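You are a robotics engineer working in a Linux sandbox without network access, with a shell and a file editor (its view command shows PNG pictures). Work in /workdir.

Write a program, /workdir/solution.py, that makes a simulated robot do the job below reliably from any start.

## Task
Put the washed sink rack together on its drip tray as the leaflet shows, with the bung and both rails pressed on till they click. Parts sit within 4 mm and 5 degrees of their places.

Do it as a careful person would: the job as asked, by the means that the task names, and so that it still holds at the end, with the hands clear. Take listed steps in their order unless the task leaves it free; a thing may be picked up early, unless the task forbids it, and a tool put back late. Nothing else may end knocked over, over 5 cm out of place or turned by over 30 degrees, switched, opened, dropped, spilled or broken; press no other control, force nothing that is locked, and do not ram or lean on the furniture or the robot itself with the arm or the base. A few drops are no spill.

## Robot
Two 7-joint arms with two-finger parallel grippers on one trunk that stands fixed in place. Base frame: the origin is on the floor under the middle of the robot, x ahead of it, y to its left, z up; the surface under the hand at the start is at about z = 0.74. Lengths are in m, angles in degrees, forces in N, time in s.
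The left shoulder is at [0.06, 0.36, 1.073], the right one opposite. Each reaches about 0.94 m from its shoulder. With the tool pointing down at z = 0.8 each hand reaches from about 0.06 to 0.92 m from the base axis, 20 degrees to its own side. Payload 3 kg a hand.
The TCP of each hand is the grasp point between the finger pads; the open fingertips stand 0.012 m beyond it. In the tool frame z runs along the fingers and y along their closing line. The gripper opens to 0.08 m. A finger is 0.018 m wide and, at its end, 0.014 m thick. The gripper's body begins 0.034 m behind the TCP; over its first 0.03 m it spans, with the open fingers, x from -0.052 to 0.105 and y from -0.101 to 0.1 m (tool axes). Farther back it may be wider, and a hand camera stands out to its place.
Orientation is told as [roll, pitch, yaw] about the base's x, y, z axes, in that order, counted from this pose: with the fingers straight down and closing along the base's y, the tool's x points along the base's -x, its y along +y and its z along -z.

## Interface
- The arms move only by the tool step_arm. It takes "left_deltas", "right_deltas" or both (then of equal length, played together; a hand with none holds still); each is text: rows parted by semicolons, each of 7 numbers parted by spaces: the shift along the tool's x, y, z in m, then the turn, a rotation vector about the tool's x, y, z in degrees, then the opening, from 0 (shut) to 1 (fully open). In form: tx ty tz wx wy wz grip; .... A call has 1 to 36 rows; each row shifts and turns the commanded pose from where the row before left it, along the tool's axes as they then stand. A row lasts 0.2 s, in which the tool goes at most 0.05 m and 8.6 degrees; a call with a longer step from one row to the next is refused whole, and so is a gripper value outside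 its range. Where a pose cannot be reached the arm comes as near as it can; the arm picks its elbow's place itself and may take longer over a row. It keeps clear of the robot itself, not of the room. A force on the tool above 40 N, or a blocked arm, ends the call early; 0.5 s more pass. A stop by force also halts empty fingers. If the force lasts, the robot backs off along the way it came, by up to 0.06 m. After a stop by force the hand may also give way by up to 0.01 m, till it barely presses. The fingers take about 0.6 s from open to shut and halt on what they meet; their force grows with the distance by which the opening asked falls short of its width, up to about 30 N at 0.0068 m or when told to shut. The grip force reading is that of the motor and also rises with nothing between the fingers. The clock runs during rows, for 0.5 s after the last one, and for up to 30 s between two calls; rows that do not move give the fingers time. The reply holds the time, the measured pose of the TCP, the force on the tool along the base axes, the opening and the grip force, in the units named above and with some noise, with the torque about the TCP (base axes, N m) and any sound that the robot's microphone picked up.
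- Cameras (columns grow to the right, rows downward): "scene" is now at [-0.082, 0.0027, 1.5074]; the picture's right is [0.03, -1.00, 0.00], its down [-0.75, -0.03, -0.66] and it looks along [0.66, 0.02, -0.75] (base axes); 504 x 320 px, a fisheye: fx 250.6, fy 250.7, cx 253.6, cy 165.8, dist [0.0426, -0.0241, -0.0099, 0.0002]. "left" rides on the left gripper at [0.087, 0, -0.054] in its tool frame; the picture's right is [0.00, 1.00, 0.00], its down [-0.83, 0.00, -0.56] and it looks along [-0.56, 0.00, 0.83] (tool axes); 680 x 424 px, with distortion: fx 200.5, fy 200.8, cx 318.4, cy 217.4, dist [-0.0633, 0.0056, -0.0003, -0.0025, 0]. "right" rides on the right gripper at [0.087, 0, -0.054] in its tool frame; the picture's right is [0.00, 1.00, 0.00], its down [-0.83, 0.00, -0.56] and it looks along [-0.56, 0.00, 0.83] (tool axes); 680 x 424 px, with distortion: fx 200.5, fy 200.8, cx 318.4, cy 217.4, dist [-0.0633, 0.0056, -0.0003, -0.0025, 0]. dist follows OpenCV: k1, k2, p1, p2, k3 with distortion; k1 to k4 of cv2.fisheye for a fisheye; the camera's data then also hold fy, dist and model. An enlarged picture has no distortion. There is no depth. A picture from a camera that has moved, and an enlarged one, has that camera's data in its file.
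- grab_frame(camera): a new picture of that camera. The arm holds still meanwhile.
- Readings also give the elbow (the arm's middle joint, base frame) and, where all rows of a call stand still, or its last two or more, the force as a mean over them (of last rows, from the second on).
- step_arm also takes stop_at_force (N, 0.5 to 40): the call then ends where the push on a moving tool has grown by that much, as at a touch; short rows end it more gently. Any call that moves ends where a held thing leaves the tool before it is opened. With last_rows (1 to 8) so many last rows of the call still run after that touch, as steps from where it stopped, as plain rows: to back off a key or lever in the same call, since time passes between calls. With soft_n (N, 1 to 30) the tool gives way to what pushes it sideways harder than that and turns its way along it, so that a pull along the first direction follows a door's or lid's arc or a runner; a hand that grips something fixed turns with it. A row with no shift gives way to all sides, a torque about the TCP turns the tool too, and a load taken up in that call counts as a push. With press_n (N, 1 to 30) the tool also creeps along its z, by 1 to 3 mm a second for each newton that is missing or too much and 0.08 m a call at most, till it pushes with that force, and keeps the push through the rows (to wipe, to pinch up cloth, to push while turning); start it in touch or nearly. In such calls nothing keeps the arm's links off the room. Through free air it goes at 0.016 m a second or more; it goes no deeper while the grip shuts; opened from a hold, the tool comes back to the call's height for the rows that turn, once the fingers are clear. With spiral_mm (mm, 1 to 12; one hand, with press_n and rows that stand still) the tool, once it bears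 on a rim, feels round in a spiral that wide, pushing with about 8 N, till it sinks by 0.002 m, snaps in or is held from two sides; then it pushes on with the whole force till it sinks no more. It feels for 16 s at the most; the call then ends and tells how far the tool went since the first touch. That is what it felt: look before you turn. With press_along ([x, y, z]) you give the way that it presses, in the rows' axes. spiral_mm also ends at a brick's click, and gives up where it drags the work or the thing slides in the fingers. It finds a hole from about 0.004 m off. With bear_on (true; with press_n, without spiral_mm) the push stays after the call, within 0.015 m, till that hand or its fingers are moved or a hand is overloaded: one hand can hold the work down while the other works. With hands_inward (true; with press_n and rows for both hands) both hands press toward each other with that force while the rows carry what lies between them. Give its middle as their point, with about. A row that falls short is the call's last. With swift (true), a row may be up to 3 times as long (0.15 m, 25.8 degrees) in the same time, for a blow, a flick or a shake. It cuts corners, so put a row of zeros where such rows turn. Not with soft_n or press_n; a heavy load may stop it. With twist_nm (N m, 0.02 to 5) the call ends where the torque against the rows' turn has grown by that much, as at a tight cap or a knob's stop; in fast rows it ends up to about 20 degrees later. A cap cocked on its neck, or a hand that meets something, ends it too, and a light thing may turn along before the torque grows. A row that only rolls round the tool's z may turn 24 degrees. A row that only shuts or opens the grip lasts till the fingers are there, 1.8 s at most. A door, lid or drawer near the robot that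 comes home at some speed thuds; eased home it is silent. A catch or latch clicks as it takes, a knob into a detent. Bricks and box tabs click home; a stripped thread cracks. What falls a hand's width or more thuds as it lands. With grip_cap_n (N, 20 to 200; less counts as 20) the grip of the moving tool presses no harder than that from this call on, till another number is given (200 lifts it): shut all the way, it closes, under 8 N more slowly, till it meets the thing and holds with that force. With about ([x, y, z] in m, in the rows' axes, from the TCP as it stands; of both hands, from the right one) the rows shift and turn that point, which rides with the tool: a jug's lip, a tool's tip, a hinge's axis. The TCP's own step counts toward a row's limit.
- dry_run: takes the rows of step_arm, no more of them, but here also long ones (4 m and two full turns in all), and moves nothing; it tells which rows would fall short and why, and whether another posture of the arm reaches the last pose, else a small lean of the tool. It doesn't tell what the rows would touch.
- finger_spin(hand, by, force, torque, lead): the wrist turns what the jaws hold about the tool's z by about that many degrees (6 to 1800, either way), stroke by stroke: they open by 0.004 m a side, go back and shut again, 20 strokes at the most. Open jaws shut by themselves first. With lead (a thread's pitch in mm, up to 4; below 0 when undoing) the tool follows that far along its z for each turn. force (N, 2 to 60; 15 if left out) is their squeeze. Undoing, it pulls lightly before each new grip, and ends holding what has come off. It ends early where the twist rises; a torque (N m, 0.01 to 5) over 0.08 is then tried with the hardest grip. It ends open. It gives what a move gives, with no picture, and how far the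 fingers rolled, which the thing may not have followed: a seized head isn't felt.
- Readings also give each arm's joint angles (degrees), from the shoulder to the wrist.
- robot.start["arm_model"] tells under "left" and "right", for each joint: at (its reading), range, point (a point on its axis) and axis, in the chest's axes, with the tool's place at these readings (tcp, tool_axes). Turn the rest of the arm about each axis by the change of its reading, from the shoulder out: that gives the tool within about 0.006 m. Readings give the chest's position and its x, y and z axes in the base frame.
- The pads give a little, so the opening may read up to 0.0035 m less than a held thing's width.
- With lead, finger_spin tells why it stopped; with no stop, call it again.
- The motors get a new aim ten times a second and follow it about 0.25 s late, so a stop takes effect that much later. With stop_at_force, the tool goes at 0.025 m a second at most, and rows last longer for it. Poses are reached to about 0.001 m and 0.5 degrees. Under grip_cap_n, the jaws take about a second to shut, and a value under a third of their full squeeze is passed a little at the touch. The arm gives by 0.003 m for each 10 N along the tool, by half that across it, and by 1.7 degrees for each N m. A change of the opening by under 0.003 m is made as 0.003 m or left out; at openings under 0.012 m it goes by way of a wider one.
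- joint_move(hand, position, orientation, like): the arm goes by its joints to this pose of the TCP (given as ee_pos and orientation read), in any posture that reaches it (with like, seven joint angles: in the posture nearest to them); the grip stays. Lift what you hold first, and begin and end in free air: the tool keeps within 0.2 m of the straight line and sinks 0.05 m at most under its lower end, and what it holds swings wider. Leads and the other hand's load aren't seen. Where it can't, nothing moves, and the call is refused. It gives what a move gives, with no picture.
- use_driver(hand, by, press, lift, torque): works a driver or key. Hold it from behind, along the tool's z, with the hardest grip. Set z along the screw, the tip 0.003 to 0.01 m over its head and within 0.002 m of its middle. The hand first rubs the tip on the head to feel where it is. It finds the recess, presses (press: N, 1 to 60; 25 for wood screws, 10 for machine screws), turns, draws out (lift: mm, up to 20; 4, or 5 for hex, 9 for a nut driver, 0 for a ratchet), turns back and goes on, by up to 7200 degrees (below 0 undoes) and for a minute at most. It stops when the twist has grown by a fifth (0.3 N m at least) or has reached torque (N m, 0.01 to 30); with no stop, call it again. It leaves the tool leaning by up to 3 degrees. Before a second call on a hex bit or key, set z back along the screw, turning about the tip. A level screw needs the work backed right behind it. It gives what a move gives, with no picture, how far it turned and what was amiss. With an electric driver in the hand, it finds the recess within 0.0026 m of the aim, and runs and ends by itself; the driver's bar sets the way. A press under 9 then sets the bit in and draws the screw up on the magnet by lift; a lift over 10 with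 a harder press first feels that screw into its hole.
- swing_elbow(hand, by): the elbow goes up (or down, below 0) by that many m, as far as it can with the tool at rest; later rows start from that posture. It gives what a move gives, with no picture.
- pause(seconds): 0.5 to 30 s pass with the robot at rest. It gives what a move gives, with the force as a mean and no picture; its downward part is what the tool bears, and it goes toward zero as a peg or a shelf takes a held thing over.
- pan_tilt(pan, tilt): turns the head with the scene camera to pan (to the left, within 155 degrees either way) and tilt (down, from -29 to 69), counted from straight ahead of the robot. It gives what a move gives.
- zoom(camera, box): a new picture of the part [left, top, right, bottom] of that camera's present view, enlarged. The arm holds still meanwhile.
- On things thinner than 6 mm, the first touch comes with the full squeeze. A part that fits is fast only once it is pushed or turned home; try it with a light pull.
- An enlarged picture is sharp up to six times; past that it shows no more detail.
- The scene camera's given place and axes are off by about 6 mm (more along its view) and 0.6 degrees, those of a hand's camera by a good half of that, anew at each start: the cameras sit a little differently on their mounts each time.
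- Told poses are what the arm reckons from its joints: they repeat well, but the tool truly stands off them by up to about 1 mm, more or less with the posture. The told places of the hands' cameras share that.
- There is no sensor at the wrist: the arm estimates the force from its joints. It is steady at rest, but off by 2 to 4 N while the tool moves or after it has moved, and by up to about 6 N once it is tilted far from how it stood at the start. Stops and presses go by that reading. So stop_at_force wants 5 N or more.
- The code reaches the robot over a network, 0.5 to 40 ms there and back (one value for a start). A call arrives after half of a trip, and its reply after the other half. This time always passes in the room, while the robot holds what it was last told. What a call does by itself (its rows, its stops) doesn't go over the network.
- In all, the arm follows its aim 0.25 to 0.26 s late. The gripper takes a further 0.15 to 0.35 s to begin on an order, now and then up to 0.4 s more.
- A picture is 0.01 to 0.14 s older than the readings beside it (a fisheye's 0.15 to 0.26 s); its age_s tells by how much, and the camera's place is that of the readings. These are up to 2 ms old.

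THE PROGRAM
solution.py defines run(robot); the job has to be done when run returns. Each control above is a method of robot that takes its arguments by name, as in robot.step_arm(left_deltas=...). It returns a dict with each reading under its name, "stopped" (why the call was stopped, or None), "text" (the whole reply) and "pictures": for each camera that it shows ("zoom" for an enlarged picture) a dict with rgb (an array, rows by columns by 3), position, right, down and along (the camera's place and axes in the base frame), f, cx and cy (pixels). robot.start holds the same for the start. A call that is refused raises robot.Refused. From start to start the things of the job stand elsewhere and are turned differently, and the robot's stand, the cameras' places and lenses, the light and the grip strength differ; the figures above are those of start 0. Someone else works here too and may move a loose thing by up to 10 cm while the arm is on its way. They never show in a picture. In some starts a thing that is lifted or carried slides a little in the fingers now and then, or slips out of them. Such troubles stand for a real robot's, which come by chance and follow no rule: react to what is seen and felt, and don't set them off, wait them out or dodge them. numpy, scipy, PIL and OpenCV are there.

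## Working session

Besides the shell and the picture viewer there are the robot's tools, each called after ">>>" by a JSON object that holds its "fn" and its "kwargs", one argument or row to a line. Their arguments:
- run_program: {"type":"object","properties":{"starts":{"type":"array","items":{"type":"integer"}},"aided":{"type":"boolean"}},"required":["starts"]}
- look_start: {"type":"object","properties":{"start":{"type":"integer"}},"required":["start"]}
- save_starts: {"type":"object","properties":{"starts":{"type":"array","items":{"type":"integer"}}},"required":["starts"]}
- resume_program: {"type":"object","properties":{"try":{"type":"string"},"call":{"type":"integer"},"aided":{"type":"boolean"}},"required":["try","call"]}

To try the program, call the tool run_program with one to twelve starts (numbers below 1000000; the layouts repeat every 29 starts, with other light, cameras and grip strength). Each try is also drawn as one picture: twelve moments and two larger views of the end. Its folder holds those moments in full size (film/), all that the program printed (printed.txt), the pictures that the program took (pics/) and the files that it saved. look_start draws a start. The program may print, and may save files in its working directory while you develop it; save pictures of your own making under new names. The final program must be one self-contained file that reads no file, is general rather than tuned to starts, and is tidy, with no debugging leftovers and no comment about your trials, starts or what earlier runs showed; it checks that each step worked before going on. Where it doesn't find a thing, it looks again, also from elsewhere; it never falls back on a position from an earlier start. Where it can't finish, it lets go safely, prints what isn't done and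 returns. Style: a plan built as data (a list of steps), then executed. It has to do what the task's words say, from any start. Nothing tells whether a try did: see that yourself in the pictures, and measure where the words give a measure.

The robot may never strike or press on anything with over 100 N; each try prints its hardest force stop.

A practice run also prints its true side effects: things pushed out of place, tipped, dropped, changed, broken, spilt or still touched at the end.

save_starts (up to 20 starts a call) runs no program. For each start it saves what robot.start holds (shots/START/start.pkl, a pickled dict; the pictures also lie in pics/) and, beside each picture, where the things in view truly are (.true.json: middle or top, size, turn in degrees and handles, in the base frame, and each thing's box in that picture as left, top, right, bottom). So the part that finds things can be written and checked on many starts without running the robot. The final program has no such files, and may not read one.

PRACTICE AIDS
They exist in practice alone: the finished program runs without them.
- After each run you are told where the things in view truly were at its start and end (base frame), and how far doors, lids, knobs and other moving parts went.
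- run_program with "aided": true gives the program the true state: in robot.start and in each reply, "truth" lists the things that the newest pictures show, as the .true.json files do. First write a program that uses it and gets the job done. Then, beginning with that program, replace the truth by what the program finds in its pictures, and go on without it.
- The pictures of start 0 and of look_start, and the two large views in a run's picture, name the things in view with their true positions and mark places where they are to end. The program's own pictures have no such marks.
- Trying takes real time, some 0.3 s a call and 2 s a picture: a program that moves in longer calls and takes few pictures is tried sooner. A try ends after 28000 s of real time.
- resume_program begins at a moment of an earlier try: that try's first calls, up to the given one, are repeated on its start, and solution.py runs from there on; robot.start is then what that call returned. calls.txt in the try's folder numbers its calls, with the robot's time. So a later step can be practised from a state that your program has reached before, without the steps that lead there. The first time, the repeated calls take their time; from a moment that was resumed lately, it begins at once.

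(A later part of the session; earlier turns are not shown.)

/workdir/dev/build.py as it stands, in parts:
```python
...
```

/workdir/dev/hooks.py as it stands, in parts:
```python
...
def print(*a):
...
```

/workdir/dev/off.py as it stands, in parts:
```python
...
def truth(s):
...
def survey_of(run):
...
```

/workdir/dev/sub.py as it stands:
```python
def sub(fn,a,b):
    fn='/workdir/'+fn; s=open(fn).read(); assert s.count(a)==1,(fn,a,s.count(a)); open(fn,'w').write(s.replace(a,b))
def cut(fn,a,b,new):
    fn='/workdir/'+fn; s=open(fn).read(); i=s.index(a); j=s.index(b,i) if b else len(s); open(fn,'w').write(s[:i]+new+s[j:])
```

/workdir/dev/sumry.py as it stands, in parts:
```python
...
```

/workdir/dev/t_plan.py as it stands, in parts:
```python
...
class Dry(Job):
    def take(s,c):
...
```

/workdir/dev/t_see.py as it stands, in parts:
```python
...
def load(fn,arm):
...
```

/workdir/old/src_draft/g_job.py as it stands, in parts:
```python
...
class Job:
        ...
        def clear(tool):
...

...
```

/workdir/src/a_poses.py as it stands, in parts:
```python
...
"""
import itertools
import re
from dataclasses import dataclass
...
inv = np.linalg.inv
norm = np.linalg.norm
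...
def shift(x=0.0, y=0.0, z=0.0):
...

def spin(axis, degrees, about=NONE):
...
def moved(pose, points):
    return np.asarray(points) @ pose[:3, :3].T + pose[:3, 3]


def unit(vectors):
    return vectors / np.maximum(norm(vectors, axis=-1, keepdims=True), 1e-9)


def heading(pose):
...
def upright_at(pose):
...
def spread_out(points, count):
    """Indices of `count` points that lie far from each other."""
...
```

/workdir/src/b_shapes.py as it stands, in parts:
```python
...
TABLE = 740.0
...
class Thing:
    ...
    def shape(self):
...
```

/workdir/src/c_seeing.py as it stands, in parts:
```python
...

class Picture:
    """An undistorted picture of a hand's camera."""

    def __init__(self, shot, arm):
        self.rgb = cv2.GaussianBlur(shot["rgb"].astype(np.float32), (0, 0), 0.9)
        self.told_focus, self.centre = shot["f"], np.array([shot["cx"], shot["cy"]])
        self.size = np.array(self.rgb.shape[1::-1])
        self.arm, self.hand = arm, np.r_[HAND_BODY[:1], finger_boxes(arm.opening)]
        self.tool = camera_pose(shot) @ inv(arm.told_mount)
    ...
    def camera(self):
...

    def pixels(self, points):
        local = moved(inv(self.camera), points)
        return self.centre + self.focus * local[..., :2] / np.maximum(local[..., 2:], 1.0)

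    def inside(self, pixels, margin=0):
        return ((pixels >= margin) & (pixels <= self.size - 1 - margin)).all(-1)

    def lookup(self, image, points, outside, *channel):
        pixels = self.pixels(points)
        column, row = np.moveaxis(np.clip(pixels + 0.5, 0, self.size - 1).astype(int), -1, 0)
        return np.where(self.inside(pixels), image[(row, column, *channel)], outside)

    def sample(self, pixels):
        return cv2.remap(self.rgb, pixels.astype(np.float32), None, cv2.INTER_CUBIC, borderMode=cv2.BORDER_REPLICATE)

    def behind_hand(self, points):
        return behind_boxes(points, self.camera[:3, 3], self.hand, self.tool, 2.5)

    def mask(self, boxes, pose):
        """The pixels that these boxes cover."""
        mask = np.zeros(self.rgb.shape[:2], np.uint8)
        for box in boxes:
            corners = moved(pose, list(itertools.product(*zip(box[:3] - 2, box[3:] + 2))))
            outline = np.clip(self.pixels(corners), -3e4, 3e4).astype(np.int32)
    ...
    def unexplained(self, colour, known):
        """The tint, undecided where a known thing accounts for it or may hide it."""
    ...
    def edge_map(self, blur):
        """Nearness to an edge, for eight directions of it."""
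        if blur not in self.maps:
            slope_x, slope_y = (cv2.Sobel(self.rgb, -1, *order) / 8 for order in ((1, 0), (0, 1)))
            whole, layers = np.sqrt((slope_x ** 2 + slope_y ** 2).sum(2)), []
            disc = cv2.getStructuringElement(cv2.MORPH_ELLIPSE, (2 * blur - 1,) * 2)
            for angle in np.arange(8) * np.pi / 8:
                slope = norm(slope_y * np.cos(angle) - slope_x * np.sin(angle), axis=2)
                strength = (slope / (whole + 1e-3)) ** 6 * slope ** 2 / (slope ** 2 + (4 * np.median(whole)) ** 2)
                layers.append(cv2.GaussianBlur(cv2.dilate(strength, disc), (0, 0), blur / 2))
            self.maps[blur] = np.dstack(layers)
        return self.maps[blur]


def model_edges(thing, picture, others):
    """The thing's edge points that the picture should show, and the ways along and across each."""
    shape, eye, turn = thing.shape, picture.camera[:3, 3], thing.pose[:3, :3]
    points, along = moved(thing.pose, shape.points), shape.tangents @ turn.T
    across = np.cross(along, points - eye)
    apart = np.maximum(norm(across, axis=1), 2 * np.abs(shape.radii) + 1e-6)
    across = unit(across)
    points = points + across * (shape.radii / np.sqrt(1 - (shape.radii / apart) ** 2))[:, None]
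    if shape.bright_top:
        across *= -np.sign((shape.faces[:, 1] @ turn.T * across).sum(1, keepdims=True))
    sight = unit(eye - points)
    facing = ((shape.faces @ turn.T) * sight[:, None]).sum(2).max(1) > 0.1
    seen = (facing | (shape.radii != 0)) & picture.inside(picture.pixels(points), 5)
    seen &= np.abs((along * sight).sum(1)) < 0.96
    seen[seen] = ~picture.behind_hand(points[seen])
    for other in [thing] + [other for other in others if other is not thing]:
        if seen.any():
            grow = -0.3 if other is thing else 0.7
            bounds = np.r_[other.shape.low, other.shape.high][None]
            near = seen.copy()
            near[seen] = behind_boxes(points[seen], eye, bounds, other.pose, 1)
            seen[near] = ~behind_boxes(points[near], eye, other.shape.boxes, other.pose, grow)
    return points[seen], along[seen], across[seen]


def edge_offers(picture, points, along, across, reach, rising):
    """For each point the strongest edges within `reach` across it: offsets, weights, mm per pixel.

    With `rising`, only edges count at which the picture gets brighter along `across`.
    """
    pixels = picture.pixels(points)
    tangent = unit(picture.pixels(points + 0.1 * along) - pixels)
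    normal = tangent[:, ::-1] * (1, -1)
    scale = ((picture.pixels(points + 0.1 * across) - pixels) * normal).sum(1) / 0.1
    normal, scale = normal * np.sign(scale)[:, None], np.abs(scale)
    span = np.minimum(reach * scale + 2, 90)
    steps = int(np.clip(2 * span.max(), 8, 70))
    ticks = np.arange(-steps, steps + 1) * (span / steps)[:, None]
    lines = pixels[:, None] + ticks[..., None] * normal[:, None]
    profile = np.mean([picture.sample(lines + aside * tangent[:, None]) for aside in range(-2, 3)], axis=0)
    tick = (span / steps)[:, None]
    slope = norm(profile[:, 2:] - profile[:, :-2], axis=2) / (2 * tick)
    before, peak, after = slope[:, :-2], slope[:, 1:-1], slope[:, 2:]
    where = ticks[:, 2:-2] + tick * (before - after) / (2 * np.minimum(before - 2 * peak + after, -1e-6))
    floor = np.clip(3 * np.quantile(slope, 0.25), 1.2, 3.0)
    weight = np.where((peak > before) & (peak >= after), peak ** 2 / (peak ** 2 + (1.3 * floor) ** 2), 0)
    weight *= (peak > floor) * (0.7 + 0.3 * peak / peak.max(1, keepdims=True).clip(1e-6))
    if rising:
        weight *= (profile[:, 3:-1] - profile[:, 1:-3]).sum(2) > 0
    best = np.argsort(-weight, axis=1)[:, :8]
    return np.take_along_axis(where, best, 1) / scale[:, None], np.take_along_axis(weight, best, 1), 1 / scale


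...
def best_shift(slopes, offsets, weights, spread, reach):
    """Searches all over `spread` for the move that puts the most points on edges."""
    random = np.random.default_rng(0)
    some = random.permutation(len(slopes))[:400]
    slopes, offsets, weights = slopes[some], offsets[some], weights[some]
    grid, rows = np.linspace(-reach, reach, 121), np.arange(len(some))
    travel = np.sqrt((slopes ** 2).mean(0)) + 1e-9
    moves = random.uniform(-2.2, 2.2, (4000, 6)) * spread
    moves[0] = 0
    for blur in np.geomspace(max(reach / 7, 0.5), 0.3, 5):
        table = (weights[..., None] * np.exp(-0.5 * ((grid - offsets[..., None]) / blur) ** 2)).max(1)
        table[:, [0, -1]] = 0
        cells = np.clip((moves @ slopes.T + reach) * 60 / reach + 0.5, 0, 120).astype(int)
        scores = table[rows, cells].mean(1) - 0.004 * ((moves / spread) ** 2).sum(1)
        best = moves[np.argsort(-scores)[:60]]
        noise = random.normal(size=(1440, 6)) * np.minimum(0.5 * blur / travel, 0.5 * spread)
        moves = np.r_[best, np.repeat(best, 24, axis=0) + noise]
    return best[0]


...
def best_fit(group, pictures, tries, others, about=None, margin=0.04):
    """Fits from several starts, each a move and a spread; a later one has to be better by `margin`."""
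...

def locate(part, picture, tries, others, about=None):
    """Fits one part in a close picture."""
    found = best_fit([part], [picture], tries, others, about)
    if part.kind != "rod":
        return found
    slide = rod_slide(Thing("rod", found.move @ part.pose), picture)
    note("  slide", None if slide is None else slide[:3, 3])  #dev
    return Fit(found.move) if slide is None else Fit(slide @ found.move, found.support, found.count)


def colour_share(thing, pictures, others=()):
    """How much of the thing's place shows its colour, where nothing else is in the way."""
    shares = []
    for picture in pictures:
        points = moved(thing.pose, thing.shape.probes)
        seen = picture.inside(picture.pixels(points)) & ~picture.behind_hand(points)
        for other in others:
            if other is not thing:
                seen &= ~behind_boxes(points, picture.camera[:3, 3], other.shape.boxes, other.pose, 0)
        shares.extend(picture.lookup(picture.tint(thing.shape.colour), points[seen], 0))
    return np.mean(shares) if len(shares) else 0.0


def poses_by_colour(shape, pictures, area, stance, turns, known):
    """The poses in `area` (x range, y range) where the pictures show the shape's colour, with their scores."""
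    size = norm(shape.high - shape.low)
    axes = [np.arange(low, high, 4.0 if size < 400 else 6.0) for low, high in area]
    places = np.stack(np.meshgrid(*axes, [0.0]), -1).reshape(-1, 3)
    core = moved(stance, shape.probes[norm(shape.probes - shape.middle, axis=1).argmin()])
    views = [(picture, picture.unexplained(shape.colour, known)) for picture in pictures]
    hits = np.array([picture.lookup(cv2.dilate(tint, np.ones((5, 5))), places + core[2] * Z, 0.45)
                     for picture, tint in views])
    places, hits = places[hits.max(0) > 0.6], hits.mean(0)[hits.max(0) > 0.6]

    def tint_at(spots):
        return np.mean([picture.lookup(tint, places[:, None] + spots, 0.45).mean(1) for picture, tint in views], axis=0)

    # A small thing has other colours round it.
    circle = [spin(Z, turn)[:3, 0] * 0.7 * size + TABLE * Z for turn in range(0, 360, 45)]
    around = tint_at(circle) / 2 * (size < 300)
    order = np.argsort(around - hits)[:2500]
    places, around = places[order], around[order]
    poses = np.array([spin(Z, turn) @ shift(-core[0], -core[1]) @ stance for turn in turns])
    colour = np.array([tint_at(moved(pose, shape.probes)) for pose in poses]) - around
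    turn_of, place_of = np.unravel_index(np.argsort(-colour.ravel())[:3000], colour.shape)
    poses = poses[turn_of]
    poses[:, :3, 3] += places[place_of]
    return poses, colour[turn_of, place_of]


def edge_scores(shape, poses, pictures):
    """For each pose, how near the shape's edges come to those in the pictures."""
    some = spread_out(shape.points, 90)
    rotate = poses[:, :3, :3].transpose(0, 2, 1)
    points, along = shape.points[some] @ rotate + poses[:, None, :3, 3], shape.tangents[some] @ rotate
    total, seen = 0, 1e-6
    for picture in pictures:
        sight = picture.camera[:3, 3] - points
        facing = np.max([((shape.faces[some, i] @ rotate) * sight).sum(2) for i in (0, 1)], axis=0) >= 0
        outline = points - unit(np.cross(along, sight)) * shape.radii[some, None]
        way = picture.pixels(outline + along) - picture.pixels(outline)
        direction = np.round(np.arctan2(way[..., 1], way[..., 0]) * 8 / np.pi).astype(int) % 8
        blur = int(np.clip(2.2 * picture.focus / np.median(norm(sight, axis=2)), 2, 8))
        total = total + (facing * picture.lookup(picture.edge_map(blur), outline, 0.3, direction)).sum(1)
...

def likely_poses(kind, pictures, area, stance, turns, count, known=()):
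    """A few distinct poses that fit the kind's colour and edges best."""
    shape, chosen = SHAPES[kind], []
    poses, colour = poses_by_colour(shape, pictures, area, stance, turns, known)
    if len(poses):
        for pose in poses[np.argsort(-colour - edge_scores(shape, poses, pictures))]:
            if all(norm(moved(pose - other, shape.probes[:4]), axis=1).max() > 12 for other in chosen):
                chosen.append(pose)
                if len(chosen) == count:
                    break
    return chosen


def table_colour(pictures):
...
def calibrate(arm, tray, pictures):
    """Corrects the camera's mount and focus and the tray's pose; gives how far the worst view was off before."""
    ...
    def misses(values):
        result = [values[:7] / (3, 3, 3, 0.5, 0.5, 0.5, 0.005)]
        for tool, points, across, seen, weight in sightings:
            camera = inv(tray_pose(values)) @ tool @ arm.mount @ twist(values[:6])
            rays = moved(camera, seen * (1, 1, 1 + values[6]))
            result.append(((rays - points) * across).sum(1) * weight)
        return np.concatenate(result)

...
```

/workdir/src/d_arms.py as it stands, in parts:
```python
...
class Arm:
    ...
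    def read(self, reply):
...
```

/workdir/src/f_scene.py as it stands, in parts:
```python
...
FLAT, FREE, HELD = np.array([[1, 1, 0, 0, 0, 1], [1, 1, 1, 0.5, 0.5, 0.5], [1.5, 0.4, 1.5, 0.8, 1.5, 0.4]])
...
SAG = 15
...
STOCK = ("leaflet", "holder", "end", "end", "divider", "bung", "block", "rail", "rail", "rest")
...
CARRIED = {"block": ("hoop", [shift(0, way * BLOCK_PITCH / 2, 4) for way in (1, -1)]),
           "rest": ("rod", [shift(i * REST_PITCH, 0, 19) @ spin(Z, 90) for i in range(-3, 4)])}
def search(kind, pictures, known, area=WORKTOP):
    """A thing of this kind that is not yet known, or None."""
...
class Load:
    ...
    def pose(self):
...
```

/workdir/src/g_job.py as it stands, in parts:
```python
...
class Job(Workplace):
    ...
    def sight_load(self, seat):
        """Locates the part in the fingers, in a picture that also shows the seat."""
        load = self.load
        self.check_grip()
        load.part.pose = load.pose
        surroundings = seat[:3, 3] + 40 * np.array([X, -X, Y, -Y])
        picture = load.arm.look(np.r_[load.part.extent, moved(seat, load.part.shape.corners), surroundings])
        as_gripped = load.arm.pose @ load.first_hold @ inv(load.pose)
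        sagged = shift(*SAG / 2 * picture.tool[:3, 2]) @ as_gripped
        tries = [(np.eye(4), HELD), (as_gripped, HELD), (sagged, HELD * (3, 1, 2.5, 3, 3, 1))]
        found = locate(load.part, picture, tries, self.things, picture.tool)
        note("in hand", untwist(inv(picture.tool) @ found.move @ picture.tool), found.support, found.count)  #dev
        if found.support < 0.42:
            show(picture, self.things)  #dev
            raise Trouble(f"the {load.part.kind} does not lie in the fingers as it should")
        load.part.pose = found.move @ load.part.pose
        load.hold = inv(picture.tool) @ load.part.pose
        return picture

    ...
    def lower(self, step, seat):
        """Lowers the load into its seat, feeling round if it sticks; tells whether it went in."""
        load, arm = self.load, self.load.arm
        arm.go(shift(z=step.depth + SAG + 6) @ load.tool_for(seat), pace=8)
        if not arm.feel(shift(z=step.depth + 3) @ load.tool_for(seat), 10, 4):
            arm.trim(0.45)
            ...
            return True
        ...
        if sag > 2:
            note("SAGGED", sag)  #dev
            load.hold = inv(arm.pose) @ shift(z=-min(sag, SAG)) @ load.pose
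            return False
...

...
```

```bash
cd /workdir && cat > /tmp/e7.py <<'EOF'
exec(open('/workdir/dev/sub.py').read())
sub('src/c_seeing.py','''def locate(part, picture, tries, others, about=None):
    """Fits one part in a close picture."""
    found = best_fit([part], [picture], tries, others, about)''','''def locate(part, picture, tries, others, about=None, margin=0.04):
    """Fits one part in a close picture."""
    found = best_fit([part], [picture], tries, others, about, margin)''')
sub('src/g_job.py','''        tries = [(np.eye(4), HELD), (as_gripped, HELD), (sagged, HELD * (3, 1, 2.5, 3, 3, 1))]
        found = locate(load.part, picture, tries, self.things, picture.tool)''','''        # A rod's outline tells little about its distance from the camera.
        spread, margin = (HELD * (1, 1, 0.3, 1, 0.3, 1), 0.2) if load.part.kind == "rod" else (HELD, 0.04)
        tries = [(np.eye(4), spread), (as_gripped, spread), (sagged, HELD * (3, 1, 2.5, 3, 3, 1))]
        found = locate(load.part, picture, tries, self.things, picture.tool, margin)''')
sub('src/g_job.py','''            load.hold = inv(arm.pose) @ shift(z=-min(sag, SAG)) @ load.pose''','''            load.hold = shift(z=min(sag / -arm.pose[2, 2], SAG)) @ load.hold''')
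EOF
python3 /tmp/e7.py && python3 dev/build.py 16 && python3 -c "import solution"
```

```text
(no output)
```

>>> {"fn": "run_program", "kwargs": {
  "starts": [29,30,31,32,33,34,35,36,37,38,39,40]
}}

```text
start 29: the simulator could not run this start; take another

start 30: the program ran to its end; ended at 877 s after 410 calls; force stops 0; side effects: none; picture: runs/026_start30/film.png
truly, at the start (base frame, m): rack end middle [0.819, -0.124, 0.77], turned -83.0 degrees; rack end middle [0.777, -0.189, 0.77], turned 94.0 degrees; rack rod middle [0.715, 0.458, 0.759], turned -176.0 degrees; rack rod middle [0.746, 0.46, 0.759], turned -176.0 degrees; rack rod middle [0.778, 0.463, 0.759], turned -176.0 degrees; rack rod middle [0.81, 0.465, 0.759], turned -176.0 degrees; rack rod middle [0.842, 0.467, 0.759], turned -176.0 degrees; rack rod middle [0.874, 0.47, 0.759], turned -176.0 degrees; rack rod middle [0.906, 0.472, 0.759], turned -176.0 degrees; plate hoop middle [0.841, -0.303, 0.778], turned -87.0 degrees; plate hoop middle [0.843, -0.343, 0.778], turned -87.0 degrees; chopstick holder middle [0.593, -0.251, 0.785], turned -113.0 degrees; cross divider middle [0.585, -0.34, 0.792], turned -66.0 degrees; drain bung middle [0.711, -0.242, 0.752], turned -98.0 degrees; clamp rail middle [0.613, 0.265, 0.747], turned 0.0 degrees; clamp rail middle [0.557, 0.019, 0.747], turned -10.0 degrees
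truly, at the end (base frame, m): rack end middle [0.774, 0.018, 0.774], turned -90.0 degrees; rack end middle [0.772, 0.248, 0.774], turned 90.0 degrees; rack rod middle [0.851, 0.133, 0.788], turned 0.0 degrees; rack rod middle [0.825, 0.133, 0.788], turned 0.0 degrees; rack rod middle [0.799, 0.133, 0.788], turned 1.0 degrees; rack rod middle [0.773, 0.132, 0.788], turned 1.0 degrees; rack rod middle [0.747, 0.132, 0.788], turned 1.0 degrees; rack rod middle [0.721, 0.132, 0.788], turned 0.0 degrees; rack rod middle [0.695, 0.132, 0.788], turned 0.0 degrees; plate hoop middle [0.772, 0.248, 0.828], turned -89.0 degrees; plate hoop middle [0.774, 0.018, 0.828], turned -90.0 degrees; chopstick holder middle [0.819, -0.039, 0.789], turned -90.0 degrees; cross divider middle [0.82, -0.039, 0.8], turned -90.0 degrees; drain bung middle [0.714, -0.039, 0.759], turned -68.0 degrees; clamp rail middle [0.774, 0.018, 0.801], turned -90.0 degrees; clamp rail middle [0.772, 0.248, 0.801], turned 90.0 degrees
410 real 1523 placed 16

start 31: the simulator could not run this start; take another

start 32: the simulator could not run this start; take another

start 33: the simulator could not run this start; take another

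start 34: the program ran to its end; ended at 826 s after 406 calls; force stops 0; side effects: none; picture: runs/026_start34/film.png
truly, at the start (base frame, m): rack end middle [0.8, -0.13, 0.77], turned -100.0 degrees; rack end middle [0.783, -0.192, 0.77], turned 87.0 degrees; rack rod middle [0.709, 0.51, 0.759], turned 160.0 degrees; rack rod middle [0.739, 0.499, 0.759], turned 160.0 degrees; rack rod middle [0.769, 0.488, 0.759], turned 160.0 degrees; rack rod middle [0.799, 0.477, 0.759], turned 160.0 degrees; rack rod middle [0.829, 0.466, 0.759], turned 160.0 degrees; rack rod middle [0.859, 0.455, 0.759], turned 160.0 degrees; rack rod middle [0.889, 0.444, 0.759], turned 160.0 degrees; plate hoop middle [0.828, -0.284, 0.778], turned -110.0 degrees; plate hoop middle [0.815, -0.321, 0.778], turned -110.0 degrees; chopstick holder middle [0.647, -0.266, 0.785], turned -91.0 degrees; cross divider middle [0.648, -0.361, 0.792], turned -73.0 degrees; drain bung middle [0.613, -0.189, 0.752], turned -98.0 degrees; clamp rail middle [0.541, 0.132, 0.747], turned 2.0 degrees; clamp rail middle [0.6, -0.041, 0.747], turned 2.0 degrees
truly, at the end (base frame, m): rack end middle [0.776, 0.018, 0.774], turned -90.0 degrees; rack end middle [0.774, 0.248, 0.774], turned 90.0 degrees; rack rod middle [0.853, 0.133, 0.788], turned 0.0 degrees; rack rod middle [0.828, 0.133, 0.788], turned 0.0 degrees; rack rod middle [0.802, 0.133, 0.788], turned 0.0 degrees; rack rod middle [0.775, 0.133, 0.788], turned 0.0 degrees; rack rod middle [0.749, 0.132, 0.788], turned 0.0 degrees; rack rod middle [0.723, 0.132, 0.788], turned 0.0 degrees; rack rod middle [0.697, 0.132, 0.788], turned 0.0 degrees; plate hoop middle [0.776, 0.018, 0.828], turned -90.0 degrees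; plate hoop middle [0.774, 0.249, 0.828], turned 90.0 degrees; chopstick holder middle [0.822, -0.039, 0.789], turned -90.0 degrees; cross divider middle [0.822, -0.038, 0.8], turned -90.0 degrees; drain bung middle [0.716, -0.039, 0.76], turned 33.0 degrees; clamp rail middle [0.774, 0.248, 0.801], turned 90.0 degrees; clamp rail middle [0.776, 0.018, 0.801], turned 90.0 degrees
406 real 1391 placed 16

start 35: the simulator could not run this start; take another

start 36: the simulator could not run this start; take another

start 37: the program did not end by itself; ended at 52 s after 22 calls; force stops 0; side effects: none; picture: runs/026_start37/film.png
truly, at the start (base frame, m): rack end middle [0.796, -0.135, 0.77], turned -92.0 degrees; rack end middle [0.793, -0.199, 0.77], turned 90.0 degrees; rack rod middle [0.734, 0.446, 0.759], turned -178.0 degrees; rack rod middle [0.766, 0.447, 0.759], turned -178.0 degrees; rack rod middle [0.798, 0.448, 0.759], turned -178.0 degrees; rack rod middle [0.83, 0.449, 0.759], turned -178.0 degrees; rack rod middle [0.862, 0.45, 0.759], turned -178.0 degrees; rack rod middle [0.894, 0.45, 0.759], turned -178.0 degrees; rack rod middle [0.926, 0.451, 0.759], turned -178.0 degrees; plate hoop middle [0.833, -0.271, 0.778], turned -112.0 degrees; plate hoop middle [0.818, -0.308, 0.778], turned -112.0 degrees; chopstick holder middle [0.608, -0.246, 0.785], turned -106.0 degrees; cross divider middle [0.61, -0.331, 0.792], turned -74.0 degrees; drain bung middle [0.696, -0.243, 0.752], turned -102.0 degrees; clamp rail middle [0.592, 0.201, 0.747], turned 1.0 degrees; clamp rail middle [0.606, -0.041, 0.747], turned -6.0 degrees
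truly, at the end (base frame, m): rack end middle [0.796, -0.135, 0.77], turned -92.0 degrees; rack end middle [0.793, -0.199, 0.77], turned 90.0 degrees; rack rod middle [0.734, 0.446, 0.759], turned -178.0 degrees; rack rod middle [0.766, 0.447, 0.759], turned -178.0 degrees; rack rod middle [0.798, 0.448, 0.759], turned -178.0 degrees; rack rod middle [0.83, 0.449, 0.759], turned -178.0 degrees; rack rod middle [0.862, 0.45, 0.759], turned -178.0 degrees; rack rod middle [0.894, 0.45, 0.759], turned -178.0 degrees; rack rod middle [0.926, 0.451, 0.759], turned -178.0 degrees; plate hoop middle [0.833, -0.271, 0.778], turned -112.0 degrees; plate hoop middle [0.818, -0.308, 0.778], turned -112.0 degrees; chopstick holder middle [0.608, -0.246, 0.785], turned -106.0 degrees; cross divider middle [0.61, -0.331, 0.792], turned -74.0 degrees; drain bung middle [0.696, -0.243, 0.752], turned -102.0 degrees; clamp rail middle [0.592, 0.201, 0.747], turned 1.0 degrees; clamp rail middle [0.606, -0.041, 0.747], turned -6.0 degrees

start 38: the simulator could not run this start; take another

start 39: the simulator could not run this start; take another

start 40: the simulator could not run this start; take another
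```

```bash
cd /workdir; ls runs | grep 026; ls runs/026_start37 | head -30; cat runs/026_start37/printed.txt; cat runs/026_start37/notes.txt; tail -3 runs/026_start37/calls.txt | cut -c1-200; free -m; df -h /workdir /tmp; du -sh runs; cat /sys/fs/cgroup/memory.max /sys/fs/cgroup/memory.peak /sys/fs/cgroup/memory.events 2>/dev/null; ps aux --sort=-rss | head -5 | cut -c1-200
```

```text
026_start29
026_start30
026_start31
026_start32
026_start33
026_start34
026_start35
026_start36
026_start37
026_start38
026_start39
026_start40
calls.txt
film
film.png
notes.txt
p_003.pkl
p_005.pkl
p_007.pkl
p_009.pkl
p_011.pkl
p_013.pkl
p_016.pkl
p_018.pkl
p_020.pkl
p_022.pkl
pics
printed.txt
replies.txt
solution.py
track.txt
13 search tray [768.4 100.8 740.6] 0 1.31 0.84 1012
13 calibrated right [774.8  99.2 740. ] -0.03 [-3.4 -0.4  2.7 -0.7 -0.2  0.3] 1.0
22 search tray [767.4 103.3 733.8] 0 1.29 0.84 1012
22 calibrated left [775.   99.6 740. ] -0.12 [ 1.3  6.7 -1.5 -0.8 -0.4  0.3] 1.01
22 search leaflet [1004.4    3.7  740. ] -2 1.04 0.57 669
20 47.2 s zoom
21 52.1 s step_arm
22 52.1 s zoom
               total        used        free      shared  buff/cache   available
Mem:            3984         351        3547          13         314        3633
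Swap:              0           0           0
Filesystem      Size  Used Avail Use% Mounted on
/dev/vda        252G  3.1G   79G   4% /
/dev/vda        252G  3.1G   79G   4% /
1.6G	runs
USER       PID %CPU %MEM    VSZ   RSS TTY      STAT START   TIME COMMAND
root         1  0.4  0.3  65872 13648 ?        S<Ll 02:37   1:28 /process_api --firecracker-init --addr 0.0.0.0:2024 --max-ws-buffer-size 32768 --block-local-connections --log-vsock-port 5002 --contro
agent    21653  0.0  0.1   7112  4236 ?        R    07:48   0:00 ps aux --sort=-rss
agent    21655  0.0  0.0   7696  3356 ?        S    07:48   0:00 cut -c1-200
```

```bash
cd /workdir && cat > dev/t_mem.py <<'EOF'
exec(open('/workdir/dev/off.py').read())
import resource
def note(*a): pass
def mem(t): print(t,resource.getrusage(0).ru_maxrss//1024,'MB',round(time.process_time(),1),'s',flush=True)
mem('import')
s,arms,pics=survey_of(sys.argv[1]); mem('pics')
for side in ('right','left'):
    arm=arms[side]; P=pics[side]; arm.table_colour=table_colour(P)
    for i,p in enumerate(P):
        tray=search('tray',[p],[])
        if tray: break
    mem('tray')
    tray.pose = shift(z=TABLE - tray.pose[2, 3]) @ upright_at(tray.pose)
    w=[calibrate(arm,tray,P) for k in range(2)]; mem('cal')
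known=[tray]
for k in STOCK:
    t=search(k,pics['right']+pics['left'],known); known+=[t]*bool(t); mem(k+str(bool(t)))
print([list(p.maps) for p in pics['right']+pics['left']])
EOF
python3 dev/t_mem.py 026_start34
```

```text
import 109 MB 2.8 s
pics 144 MB 2.9 s
tray 244 MB 7.0 s
cal 244 MB 9.8 s
tray 266 MB 14.5 s
cal 266 MB 17.3 s
leafletTrue 417 MB 23.1 s
holderTrue 420 MB 26.9 s
endTrue 420 MB 36.5 s
endTrue 420 MB 47.2 s
dividerTrue 420 MB 52.2 s
bungTrue 420 MB 53.2 s
blockTrue 442 MB 57.8 s
railTrue 442 MB 62.8 s
railTrue 442 MB 67.1 s
restTrue 442 MB 72.9 s
[['white', 2, 'blue', 'red', 'wood'], ['white', 2, 'blue', 'red', 'wood'], ['white', 2, 'blue', 'red', 'wood'], ['white', 2, 'blue', 'red', 'wood'], ['white', 2, 'blue', 'red', 'wood'], ['white', 2, 'blue', 'red', 'wood'], ['white', 2, 'blue', 'red', 'wood'], ['white', 2, 'blue', 'red', 'wood'], ['white', 2, 'blue', 'red', 'wood'], ['white', 2, 'blue', 'red', 'wood']]
```

```bash
cd /workdir; for s in 29 31 32 33 35 36 38 39 40; do echo "== $s: $(ls runs/026_start$s | wc -l) files; $(tail -1 runs/026_start$s/notes.txt 2>/dev/null | cut -c1-80) | $(stat -c %y runs/026_start$s/notes.txt 2>/dev/null | cut -c12-19)"; done; stat -c '%y %n' runs/026_start3[047]/notes.txt runs/026_start3[047]/p_022.pkl runs/026_start3[047]/solution.py | cut -c12-19,36-; python3 dev/sumry.py runs/026_start3[04]
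```

```text
== 29: 16 files; 22 search divider [ 715.4 -367.8  740. ] -9 1.04 0.58 716 | 07:27:29
== 31: 16 files; 22 search bung [ 561.9 -187.8  740. ] 0 1.15 0.65 358 | 07:27:00
== 32: 16 files; 22 search bung [ 547.9 -168.7  740. ] 0 1.13 0.63 343 | 07:27:25
== 33: 16 files; 22 search end [ 840.8 -121.   740. ] -7 1.16 0.66 2507 | 07:26:34
== 35: 16 files; 22 search end [ 814.6 -193.   740. ] -177 1.24 0.74 1802 | 07:27:00
== 36: 16 files; 22 search end [ 750.9 -122.5  740. ] -5 1.23 0.73 2520 | 07:26:28
== 38: 16 files; 22 search end [ 808.6 -119.3  740. ] 0 1.12 0.62 2497 | 07:26:34
== 39: 16 files; 22 search bung [ 603.2 -152.   740. ] 0 1.17 0.67 341 | 07:30:19
== 40: 16 files; 22 search end [ 758.2 -198.1  740. ] -177 1.24 0.75 1673 | 07:30:26
07:45:32 runs/026_start30/notes.txt
07:43:19 runs/026_start34/notes.txt
07:22:08 runs/026_start37/notes.txt
07:21:02 runs/026_start30/p_022.pkl
07:21:02 runs/026_start34/p_022.pkl
07:20:52 runs/026_start37/p_022.pkl
07:20:01 runs/026_start30/solution.py
07:20:01 runs/026_start34/solution.py
07:19:59 runs/026_start37/solution.py
runs/026_start30
   rod 3 | 156 in hand [ 2.1  0.3 -0.1 -0.1  0.1  0.2] 0.77 95
   right rail | 272 LOST rail [612.6 264.6 740. ] 
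   divider | 410 !! real 1523 placed 16 
runs/026_start34
   rod 2 | 139 in hand [ 1.9  0.5  0.  -0.2  0.   0.3] 0.85 94
   divider | 406 !! real 1391 placed 16 
```

```bash
cd /workdir && python3 -m cProfile -o /tmp/prof dev/t_mem.py 026_start34 > /dev/null; python3 -c "
import pstats; p=pstats.Stats('/tmp/prof'); p.sort_stats('cumtime').print_stats(32)" | cut -c1-150 | tail -36; python3 -c "
import pstats; p=pstats.Stats('/tmp/prof'); p.sort_stats('tottime').print_stats(14)" | cut -c1-150 | tail -17
```

```text
   ncalls  tottime  percall  cumtime  percall filename:lineno(function)
    518/1    0.055    0.000   66.005   66.005 {built-in method builtins.exec}
        1    0.001    0.001   66.005   66.005 dev/t_mem.py:1(<module>)
       12    0.003    0.000   58.834    4.903 <string>:1022(search)
       12    0.017    0.001   47.559    3.963 <string>:652(likely_poses)
       12    0.063    0.005   33.338    2.778 <string>:607(poses_by_colour)
      796    4.250    0.005   31.848    0.040 <string>:618(tint_at)
     5326    5.557    0.001   30.332    0.006 <string>:383(lookup)
    14581    8.407    0.001   16.600    0.001 <string>:376(pixels)
       12    2.020    0.168   14.194    1.183 <string>:634(edge_scores)
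       80    0.238    0.003   13.568    0.170 <string>:521(fit)
    97346   10.204    0.000   10.204    0.000 {method 'reduce' of 'numpy.ufunc' objects}
     7056    2.341    0.000    7.590    0.001 <string>:380(inside)
    54650    7.550    0.000    7.575    0.000 <string>:45(moved)
       78    4.387    0.056    6.063    0.078 <string>:501(best_shift)
     7157    0.030    0.000    5.250    0.001 {method 'all' of 'numpy.ndarray' objects}
      957    1.185    0.001    4.404    0.005 <string>:465(edge_offers)
        1    0.000    0.000    3.654    3.654 <string>:1(<module>)
        4    0.004    0.001    3.221    0.805 <string>:677(calibrate)
    11134    0.027    0.000    3.157    0.000 {method 'clip' of 'numpy.ndarray' objects}
     1300    0.339    0.000    2.792    0.002 <string>:440(model_edges)
    14687    0.047    0.000    2.442    0.000 {built-in method builtins.sorted}
     7991    0.004    0.000    2.394    0.000 <string>:889(grips_on)
     8031    0.081    0.000    2.390    0.000 <string>:880(grips_round)
    14838    0.698    0.000    2.084    0.000 <string>:77(behind_boxes)
      102    0.623    0.006    2.002    0.020 <string>:426(edge_map)
    33012    0.514    0.000    1.936    0.000 <string>:41(spin)
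   128000    0.624    0.000    1.806    0.000 <string>:25(twist)


   ncalls  tottime  percall  cumtime  percall filename:lineno(function)
    97346   10.204    0.000   10.204    0.000 {method 'reduce' of 'numpy.ufunc' objects}
    14581    8.407    0.001   16.600    0.001 <string>:376(pixels)
    54650    7.550    0.000    7.575    0.000 <string>:45(moved)
     5326    5.557    0.001   30.332    0.006 <string>:383(lookup)
       78    4.387    0.056    6.063    0.078 <string>:501(best_shift)
      796    4.250    0.005   31.848    0.040 <string>:618(tint_at)
     7056    2.341    0.000    7.590    0.001 <string>:380(inside)
       12    2.020    0.168   14.194    1.183 <string>:634(edge_scores)
     4785    1.669    0.000    1.669    0.000 {remap}
    73088    1.640    0.000    1.640    0.000 {method 'astype' of 'numpy.ndarray' objects}
      957    1.185    0.001    4.404    0.005 <string>:465(edge_offers)
   128000    0.702    0.000    0.702    0.000 {Rodrigues}
```

```bash
cd /workdir && cp -r src old/src_run026 && cat > /tmp/e8.py <<'EOF'
exec(open('/workdir/dev/sub.py').read())
sub('src/a_poses.py','''def unit(vectors):
    return vectors / np.maximum(norm(vectors, axis=-1, keepdims=True), 1e-9)
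''','''def dot(vectors, others):
    return np.einsum("...i,...i->...", vectors, others)


def unit(vectors):
    return vectors / np.maximum(np.sqrt(dot(vectors, vectors)), 1e-9)[..., None]
''')
sub('src/a_poses.py','''    return np.asarray(points) @ pose[:3, :3].T + pose[:3, 3]''','''    return (np.reshape(points, (-1, 3)) @ pose[:3, :3].T + pose[:3, 3]).reshape(np.shape(points))''')
cut('src/c_seeing.py','    def pixels(self, points):','    def sample(','''    def pixels(self, points):
        back = inv(self.camera)
        x, y, z = back[:3, :3] @ np.reshape(points, (-1, 3)).T + back[:3, 3:]
        scale = self.focus / np.maximum(z, 1.0)
        pixels = np.stack([self.centre[0] + x * scale, self.centre[1] + y * scale], -1)
        return pixels.reshape(*np.shape(points)[:-1], 2)

    def inside(self, pixels, margin=0):
        x, y = pixels[..., 0], pixels[..., 1]
        return (x >= margin) & (y >= margin) & (x <= self.size[0] - 1 - margin) & (y <= self.size[1] - 1 - margin)

    def lookup(self, image, pixels, outside, *channel):
        column, row = (np.clip(pixels[..., i] + 0.5, 0, self.size[i] - 1).astype(int) for i in (0, 1))
        return np.where(self.inside(pixels), image[(row, column, *channel)], outside)

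    def plan(self, image, corner, cells, outside):
        """The image as it lies on a level grid of CELL-sized cells that begins at `corner`."""
        grid = np.c_[CELL * X, CELL * Y, corner - self.camera[:3, 3]]
        lens = np.array([[self.focus, 0, self.centre[0]], [0, self.focus, self.centre[1]], [0, 0, 1]])
        return cv2.warpPerspective(image, lens @ self.camera[:3, :3].T @ grid, cells,
                                   flags=cv2.INTER_NEAREST | cv2.WARP_INVERSE_MAP, borderValue=outside)

''')
sub('src/c_seeing.py','''class Picture:''','''CELL = 2.0


class Picture:''')
sub('src/c_seeing.py','picture.lookup(picture.tint(thing.shape.colour), points[seen], 0)','picture.lookup(picture.tint(thing.shape.colour), picture.pixels(points[seen]), 0)')
sub('src/c_seeing.py','self.maps[blur] = np.dstack(layers)','self.maps[blur] = np.dstack(layers).astype(np.float16)')
cut('src/c_seeing.py','def poses_by_colour(','def likely_poses(','''def poses_by_colour(shape, pictures, area, stance, turns, known):
    """The poses in `area` (x range, y range) where the pictures show the shape's colour, with their scores."""
    size, (low, high) = norm(shape.high - shape.low), np.transpose(area)
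    corner, cells = low - size, tuple(int(count) for count in (high - low + 2 * size) / CELL + 2)
    axes = [np.arange(*limits, 4.0 if size < 400 else 6.0) for limits in area]
    places = np.stack(np.meshgrid(*axes, [0.0]), -1).reshape(-1, 3)
    core = moved(stance, shape.probes[norm(shape.probes - shape.middle, axis=1).argmin()])
    views = [(picture, picture.unexplained(shape.colour, known)) for picture in pictures]
    hits = np.array([picture.lookup(cv2.dilate(tint, np.ones((5, 5))), picture.pixels(places + core[2] * Z), 0.45)
                     for picture, tint in views])
    places, hits = places[hits.max(0) > 0.6], hits.mean(0)[hits.max(0) > 0.6]

    @functools.cache
    def tint_plan(height):
        return np.mean([picture.plan(tint, np.r_[corner, height], cells, 0.45) for picture, tint in views], axis=0)

    def tint_at(spots):
        columns, rows = (((places[:, :2] + np.array(spots)[:, None, :2] - corner) / CELL + 0.5).astype(int)).T
        return np.mean([tint_plan(2 * round(spot[2] / 2))[row, column]
                        for spot, column, row in zip(spots, columns.T, rows.T)], axis=0)

    # A small thing has other colours round it.
    circle = [spin(Z, turn)[:3, 0] * 0.7 * size + TABLE * Z for turn in range(0, 360, 45)]
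    around = tint_at(circle) / 2 * (size < 300)
    order = np.argsort(around - hits)[:2500]
    places, around = places[order], around[order]
    poses = np.array([spin(Z, turn) @ shift(-core[0], -core[1]) @ stance for turn in turns])
    colour = np.array([tint_at(moved(pose, shape.probes)) for pose in poses]) - around
    turn_of, place_of = np.unravel_index(np.argsort(-colour.ravel())[:2000], colour.shape)
    poses = poses[turn_of]
    poses[:, :3, 3] += places[place_of]
    return poses, colour[turn_of, place_of]


def edge_scores(shape, poses, pictures):
    """For each pose, how near the shape's edges come to those in the pictures; what they don't show counts as 0.3."""
    some = spread_out(shape.points, 90)
    rotate = poses[:, :3, :3].transpose(0, 2, 1)
    points, along = shape.points[some] @ rotate + poses[:, None, :3, 3], shape.tangents[some] @ rotate
    faces, gain = [shape.faces[some, i] @ rotate for i in (0, 1)], np.zeros(len(poses))
    for picture in pictures:
        shown = picture.inside(picture.pixels(points[:, :12])).any(1)
        if shown.any():
            sight = picture.camera[:3, 3] - points[shown]
            facing = np.maximum(*(dot(face[shown], sight) for face in faces)) >= 0
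            outline = points[shown] - unit(np.cross(along[shown], sight)) * shape.radii[some, None]
            pixels = picture.pixels(outline)
            way = picture.pixels(outline + along[shown]) - pixels
            direction = np.round(np.arctan2(way[..., 1], way[..., 0]) * 8 / np.pi).astype(int) % 8
            blur = int(np.clip(2.2 * picture.focus / np.median(norm(sight[:, :12], axis=2)), 2, 8))
            nearness = picture.lookup(picture.edge_map(blur), pixels, 0.3, direction)
            gain[shown] += (facing * (nearness - 0.3)).sum(1) / facing.sum(1).clip(1)
    return gain / len(pictures)


''')
sub('src/a_poses.py','import itertools\n','import functools\nimport itertools\n')
sub('src/c_seeing.py','''        table = (weights[..., None] * np.exp(-0.5 * ((grid - offsets[..., None]) / blur) ** 2)).max(1)
        table[:, [0, -1]] = 0
        cells = np.clip((moves @ slopes.T + reach) * 60 / reach + 0.5, 0, 120).astype(int)
        scores = table[rows, cells].mean(1) - 0.004 * ((moves / spread) ** 2).sum(1)''','''        table = (weights[..., None] * np.exp(misses / np.float32(blur ** 2))).max(1)
        table[:, [0, -1]] = 0
        cells = np.clip(moves.astype(np.float32) @ to_cells + 60.5, 0, 120).astype(np.int32)
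        scores = table.take(cells + rows).mean(1) - 0.004 * ((moves / spread) ** 2).sum(1)''')
sub('src/c_seeing.py','''    slopes, offsets, weights = slopes[some], offsets[some], weights[some]
    grid, rows = np.linspace(-reach, reach, 121), np.arange(len(some))
''','''    slopes, offsets, weights = (values[some].astype(np.float32) for values in (slopes, offsets, weights))
    misses = -0.5 * (np.linspace(-reach, reach, 121, dtype=np.float32) - offsets[..., None]) ** 2
    rows, to_cells = 121 * np.arange(len(some), dtype=np.int32), slopes.T * np.float32(60 / reach)
''')
sub('src/c_seeing.py','''facing = ((shape.faces @ turn.T) * sight[:, None]).sum(2).max(1) > 0.1''','''facing = dot(shape.faces @ turn.T, sight[:, None]).max(1) > 0.1''')
sub('src/c_seeing.py','''np.abs((along * sight).sum(1)) < 0.96''','''np.abs(dot(along, sight)) < 0.96''')
sub('src/c_seeing.py','''across *= -np.sign((shape.faces[:, 1] @ turn.T * across).sum(1, keepdims=True))''','''across *= -np.sign(dot(shape.faces[:, 1] @ turn.T, across))[:, None]''')
sub('src/c_seeing.py','''scale = ((picture.pixels(points + 0.1 * across) - pixels) * normal).sum(1) / 0.1''','''scale = dot(picture.pixels(points + 0.1 * across) - pixels, normal) / 0.1''')
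sub('src/c_seeing.py','''result.append(((rays - points) * across).sum(1) * weight)''','''result.append(dot(rays - points, across) * weight)''')
sub('src/c_seeing.py','''    slope = norm(profile[:, 2:] - profile[:, :-2], axis=2) / (2 * tick)''','''    change = profile[:, 2:] - profile[:, :-2]
    slope = np.sqrt(dot(change, change)) / (2 * tick)''')
sub('src/c_seeing.py','''(profile[:, 3:-1] - profile[:, 1:-3]).sum(2) > 0''','''change[:, 1:-1] @ np.ones(3) > 0''')
EOF
python3 /tmp/e8.py; python3 -m cProfile -o /tmp/prof dev/t_mem.py 026_start34 | head -16; python3 -c "
import pstats; p=pstats.Stats('/tmp/prof'); p.sort_stats('cumtime').print_stats(24)" | cut -c1-130 | tail -26
```

```text
import 113 MB 3.3 s
pics 147 MB 3.5 s
tray 249 MB 6.1 s
cal 249 MB 8.2 s
tray 253 MB 10.6 s
cal 253 MB 12.0 s
leafletTrue 301 MB 15.5 s
holderTrue 301 MB 17.3 s
endTrue 305 MB 19.7 s
endTrue 305 MB 21.8 s
dividerTrue 305 MB 23.4 s
bungTrue 305 MB 24.1 s
blockTrue 319 MB 25.4 s
railTrue 319 MB 27.8 s
railTrue 319 MB 29.8 s
restTrue 322 MB 31.7 s
    518/1    0.037    0.000   19.832   19.832 {built-in method builtins.exec}
        1    0.001    0.001   19.832   19.832 dev/t_mem.py:1(<module>)
       12    0.002    0.000   14.723    1.227 <string>:1052(search)
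       12    0.004    0.000    7.901    0.658 <string>:682(likely_poses)
       80    0.151    0.002    7.807    0.098 <string>:541(fit)
       12    0.845    0.070    4.079    0.340 <string>:661(edge_scores)
       12    0.046    0.004    3.809    0.317 <string>:627(poses_by_colour)
      949    0.980    0.001    3.209    0.003 <string>:483(edge_offers)
        1    0.000    0.000    3.107    3.107 <string>:1(<module>)
      796    1.473    0.002    2.769    0.003 <string>:643(tint_at)
     1300    0.250    0.000    2.401    0.002 <string>:458(model_edges)
     9310    0.012    0.000    1.988    0.000 {built-in method builtins.sorted}
       78    0.878    0.011    1.985    0.025 <string>:520(best_shift)
     7991    0.003    0.000    1.975    0.000 <string>:919(grips_on)
     8031    0.058    0.000    1.971    0.000 <string>:910(grips_round)
    14774    0.575    0.000    1.886    0.000 <string>:82(behind_boxes)
        4    0.003    0.001    1.795    0.449 <string>:707(calibrate)
    70932    1.675    0.000    1.675    0.000 {method 'reduce' of 'numpy.ufunc' objects}
    33012    0.424    0.000    1.607    0.000 <string>:42(spin)
       93    0.446    0.005    1.555    0.017 <string>:444(edge_map)
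   128000    0.514    0.000    1.510    0.000 <string>:26(twist)
     4745    0.010    0.000    1.293    0.000 <string>:406(sample)
     4745    1.233    0.000    1.233    0.000 {remap}
       89    0.005    0.000    1.140    0.013 <string>:639(tint_plan)

Exception ignored on flushing sys.stdout:
BrokenPipeError: [Errno 32] Broken pipe
```

```bash
cd /workdir && cat > /tmp/e9.py <<'EOF'
exec(open('/workdir/dev/sub.py').read())
sub('src/a_poses.py','''    return (np.reshape(points, (-1, 3)) @ pose[:3, :3].T + pose[:3, 3]).reshape(np.shape(points))''','''    points = np.asarray(points, float)
    return cv2.transform(points.reshape(1, -1, 3), pose[:3]).reshape(points.shape) if points.size else points''')
sub('src/c_seeing.py','''        back = inv(self.camera)
        x, y, z = back[:3, :3] @ np.reshape(points, (-1, 3)).T + back[:3, 3:]
        scale = self.focus / np.maximum(z, 1.0)
        pixels = np.stack([self.centre[0] + x * scale, self.centre[1] + y * scale], -1)
        return pixels.reshape(*np.shape(points)[:-1], 2)
''','''        local = moved(inv(self.camera), points)
        scale = self.focus / np.maximum(local[..., 2], 1.0)
        return np.stack([self.centre[i] + local[..., i] * scale for i in (0, 1)], -1)
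''')
sub('src/c_seeing.py','''np.clip(moves.astype(np.float32) @ to_cells + 60.5, 0, 120)''','''np.clip(np.einsum("ij,jk->ik", moves.astype(np.float32), to_cells) + 60.5, 0, 120)''')
sub('src/c_seeing.py','''slopes.T * np.float32(60 / reach)''','''slopes.T.copy() * np.float32(60 / reach)''')
sub('src/c_seeing.py','''change[:, 1:-1] @ np.ones(3) > 0''','''dot(change[:, 1:-1], np.ones(3)) > 0''')
sub('src/c_seeing.py','''        columns, rows = (((places[:, :2] + np.array(spots)[:, None, :2] - corner) / CELL + 0.5).astype(int)).T
        return np.mean([tint_plan(2 * round(spot[2] / 2))[row, column]
                        for spot, column, row in zip(spots, columns.T, rows.T)], axis=0)
''','''        first, steps = (np.round(values[:, :2] / CELL).astype(int) @ (1, cells[0])
                        for values in (places - (*corner, 0), np.array(spots)))
        return np.mean([tint_plan(2 * round(spot[2] / 2)).take(first + step) for spot, step in zip(spots, steps)], 0)
''')
EOF
python3 /tmp/e9.py; python3 dev/t_mem.py 026_start34 | head -16 | tr '\n' ';'
cat > dev/t_survey.py <<'EOF'
exec(open('/workdir/dev/off.py').read())
LOG=[]
def note(*a): LOG.append(a)
for run in sys.argv[1:]:
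    s,arms,pics=survey_of(run); t0=time.time(); LOG.clear()
    for side in ('right','left'):
        arm=arms[side]; P=pics[side]; arm.table_colour=table_colour(P)
        for i,p in enumerate(P):
            tray=search('tray',[p],[])
            if tray: break
        tray.pose = shift(z=TABLE - tray.pose[2, 3]) @ upright_at(tray.pose)
        assert any(calibrate(arm,tray,P)<1.5 for k in range(4))
    t1=time.time(); known=[tray]; T=truth(s%29); out=[]; worst=[0,0]; n0=len(LOG); sup=1
    for k in STOCK:
        t=search(k,pics['right']+pics['left'],known)
        if not t: out.append('MISSED '+k); continue
        sup=min(sup,LOG[-1][-2])
        kk,slots=CARRIED.get(k,(None,[])); new=[t]+[Thing(kk,t.pose@x) for x in slots]; known+=new
        for t in new:
            c=[u for u in T if u.kind==t.kind]
            if c:
                u=min(c,key=lambda u:norm(u.pose[:2,3]-t.pose[:2,3])); d=norm(u.pose[:2,3]-t.pose[:2,3]); m=360 if t.kind=='end' else 180
                a=abs((heading(u.pose)-heading(t.pose)+m/2)%m-m/2)*(t.kind!='bung')
                if d>4 or a>3: out.append('%s %.0f %.0f'%(t.kind,d,a))
                else: worst=np.maximum(worst,[d,a])
    print(run,'%.0f+%.0fs'%(t1-t0,time.time()-t1),'extra rounds',len(LOG)-n0-10,'sup',sup,worst,out,flush=True)
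EOF
(python3 dev/t_survey.py 020_start{0,1,2} 022_start{3,4,5,6,7,9} 024_start{5,10,11,12,13,14} > /tmp/ca.txt 2>&1 &); python3 dev/t_survey.py 025_start{5,15,16,17,18,19} 026_start{30,34,37} 018_start8 > /tmp/cb.txt 2>&1; sleep 75; cat /tmp/ca.txt /tmp/cb.txt
```

```text
import 110 MB 2.2 s;pics 145 MB 2.4 s;tray 246 MB 3.5 s;cal 246 MB 4.5 s;tray 253 MB 5.7 s;cal 253 MB 6.4 s;leafletTrue 303 MB 8.6 s;holderTrue 303 MB 9.6 s;endTrue 303 MB 10.8 s;endTrue 303 MB 11.9 s;dividerFalse 303 MB 15.4 s;bungTrue 303 MB 15.8 s;blockTrue 316 MB 16.4 s;railTrue 317 MB 17.4 s;railTrue 319 MB 18.6 s;restTrue 319 MB 19.5 s;020_start0 7+13s extra rounds 0 sup 0.47 [1.09 0.59] []
020_start1 6+16s extra rounds 3 sup 0.46 [1.08 0.4 ] ['MISSED divider']
020_start2 6+14s extra rounds 0 sup 0.5 [1.79 0.65] []
022_start3 5+15s extra rounds 0 sup 0.53 [1.62 0.45] []
022_start4 7+13s extra rounds 0 sup 0.45 [2.01 0.43] []
022_start5 7+16s extra rounds 3 sup 0.56 [1.61 0.43] ['MISSED divider']
022_start6 7+11s extra rounds 0 sup 0.44 [1.51 0.77] []
022_start7 7+14s extra rounds 0 sup 0.5 [1.12 0.47] []
022_start9 7+13s extra rounds 0 sup 0.51 [1.29 0.41] []
024_start5 6+16s extra rounds 3 sup 0.54 [1.87 0.45] ['MISSED divider']
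024_start10 4+11s extra rounds 0 sup 0.49 [1.23 0.62] []
024_start11 4+10s extra rounds 0 sup 0.54 [0.96 0.53] []
024_start12 5+11s extra rounds 0 sup 0.44 [1.85 0.37] []
024_start13 4+11s extra rounds 0 sup 0.5 [2.02 0.53] []
025_start5 6+15s extra rounds 2 sup 0.56 [0.79 0.44] []
025_start15 6+14s extra rounds 0 sup 0.49 [0.91 0.43] []
025_start16 7+13s extra rounds 0 sup 0.56 [1.05 0.45] []
025_start17 5+16s extra rounds 0 sup 0.51 [1.62 0.52] []
025_start18 6+15s extra rounds 0 sup 0.54 [1.76 0.58] []
025_start19 6+13s extra rounds 0 sup 0.43 [1.53 0.49] []
026_start30 6+17s extra rounds 2 sup 0.46 [1.01 0.47] []
026_start34 6+16s extra rounds 3 sup 0.55 [1.09 0.46] ['MISSED divider']
026_start37 6+15s extra rounds 3 sup 0.52 [0.94 0.5 ] ['MISSED divider']
018_start8 7+11s extra rounds 0 sup 0.57 [1.25 0.51] []Exception ignored on flushing sys.stdout:
BrokenPipeError: [Errno 32] Broken pipe
```

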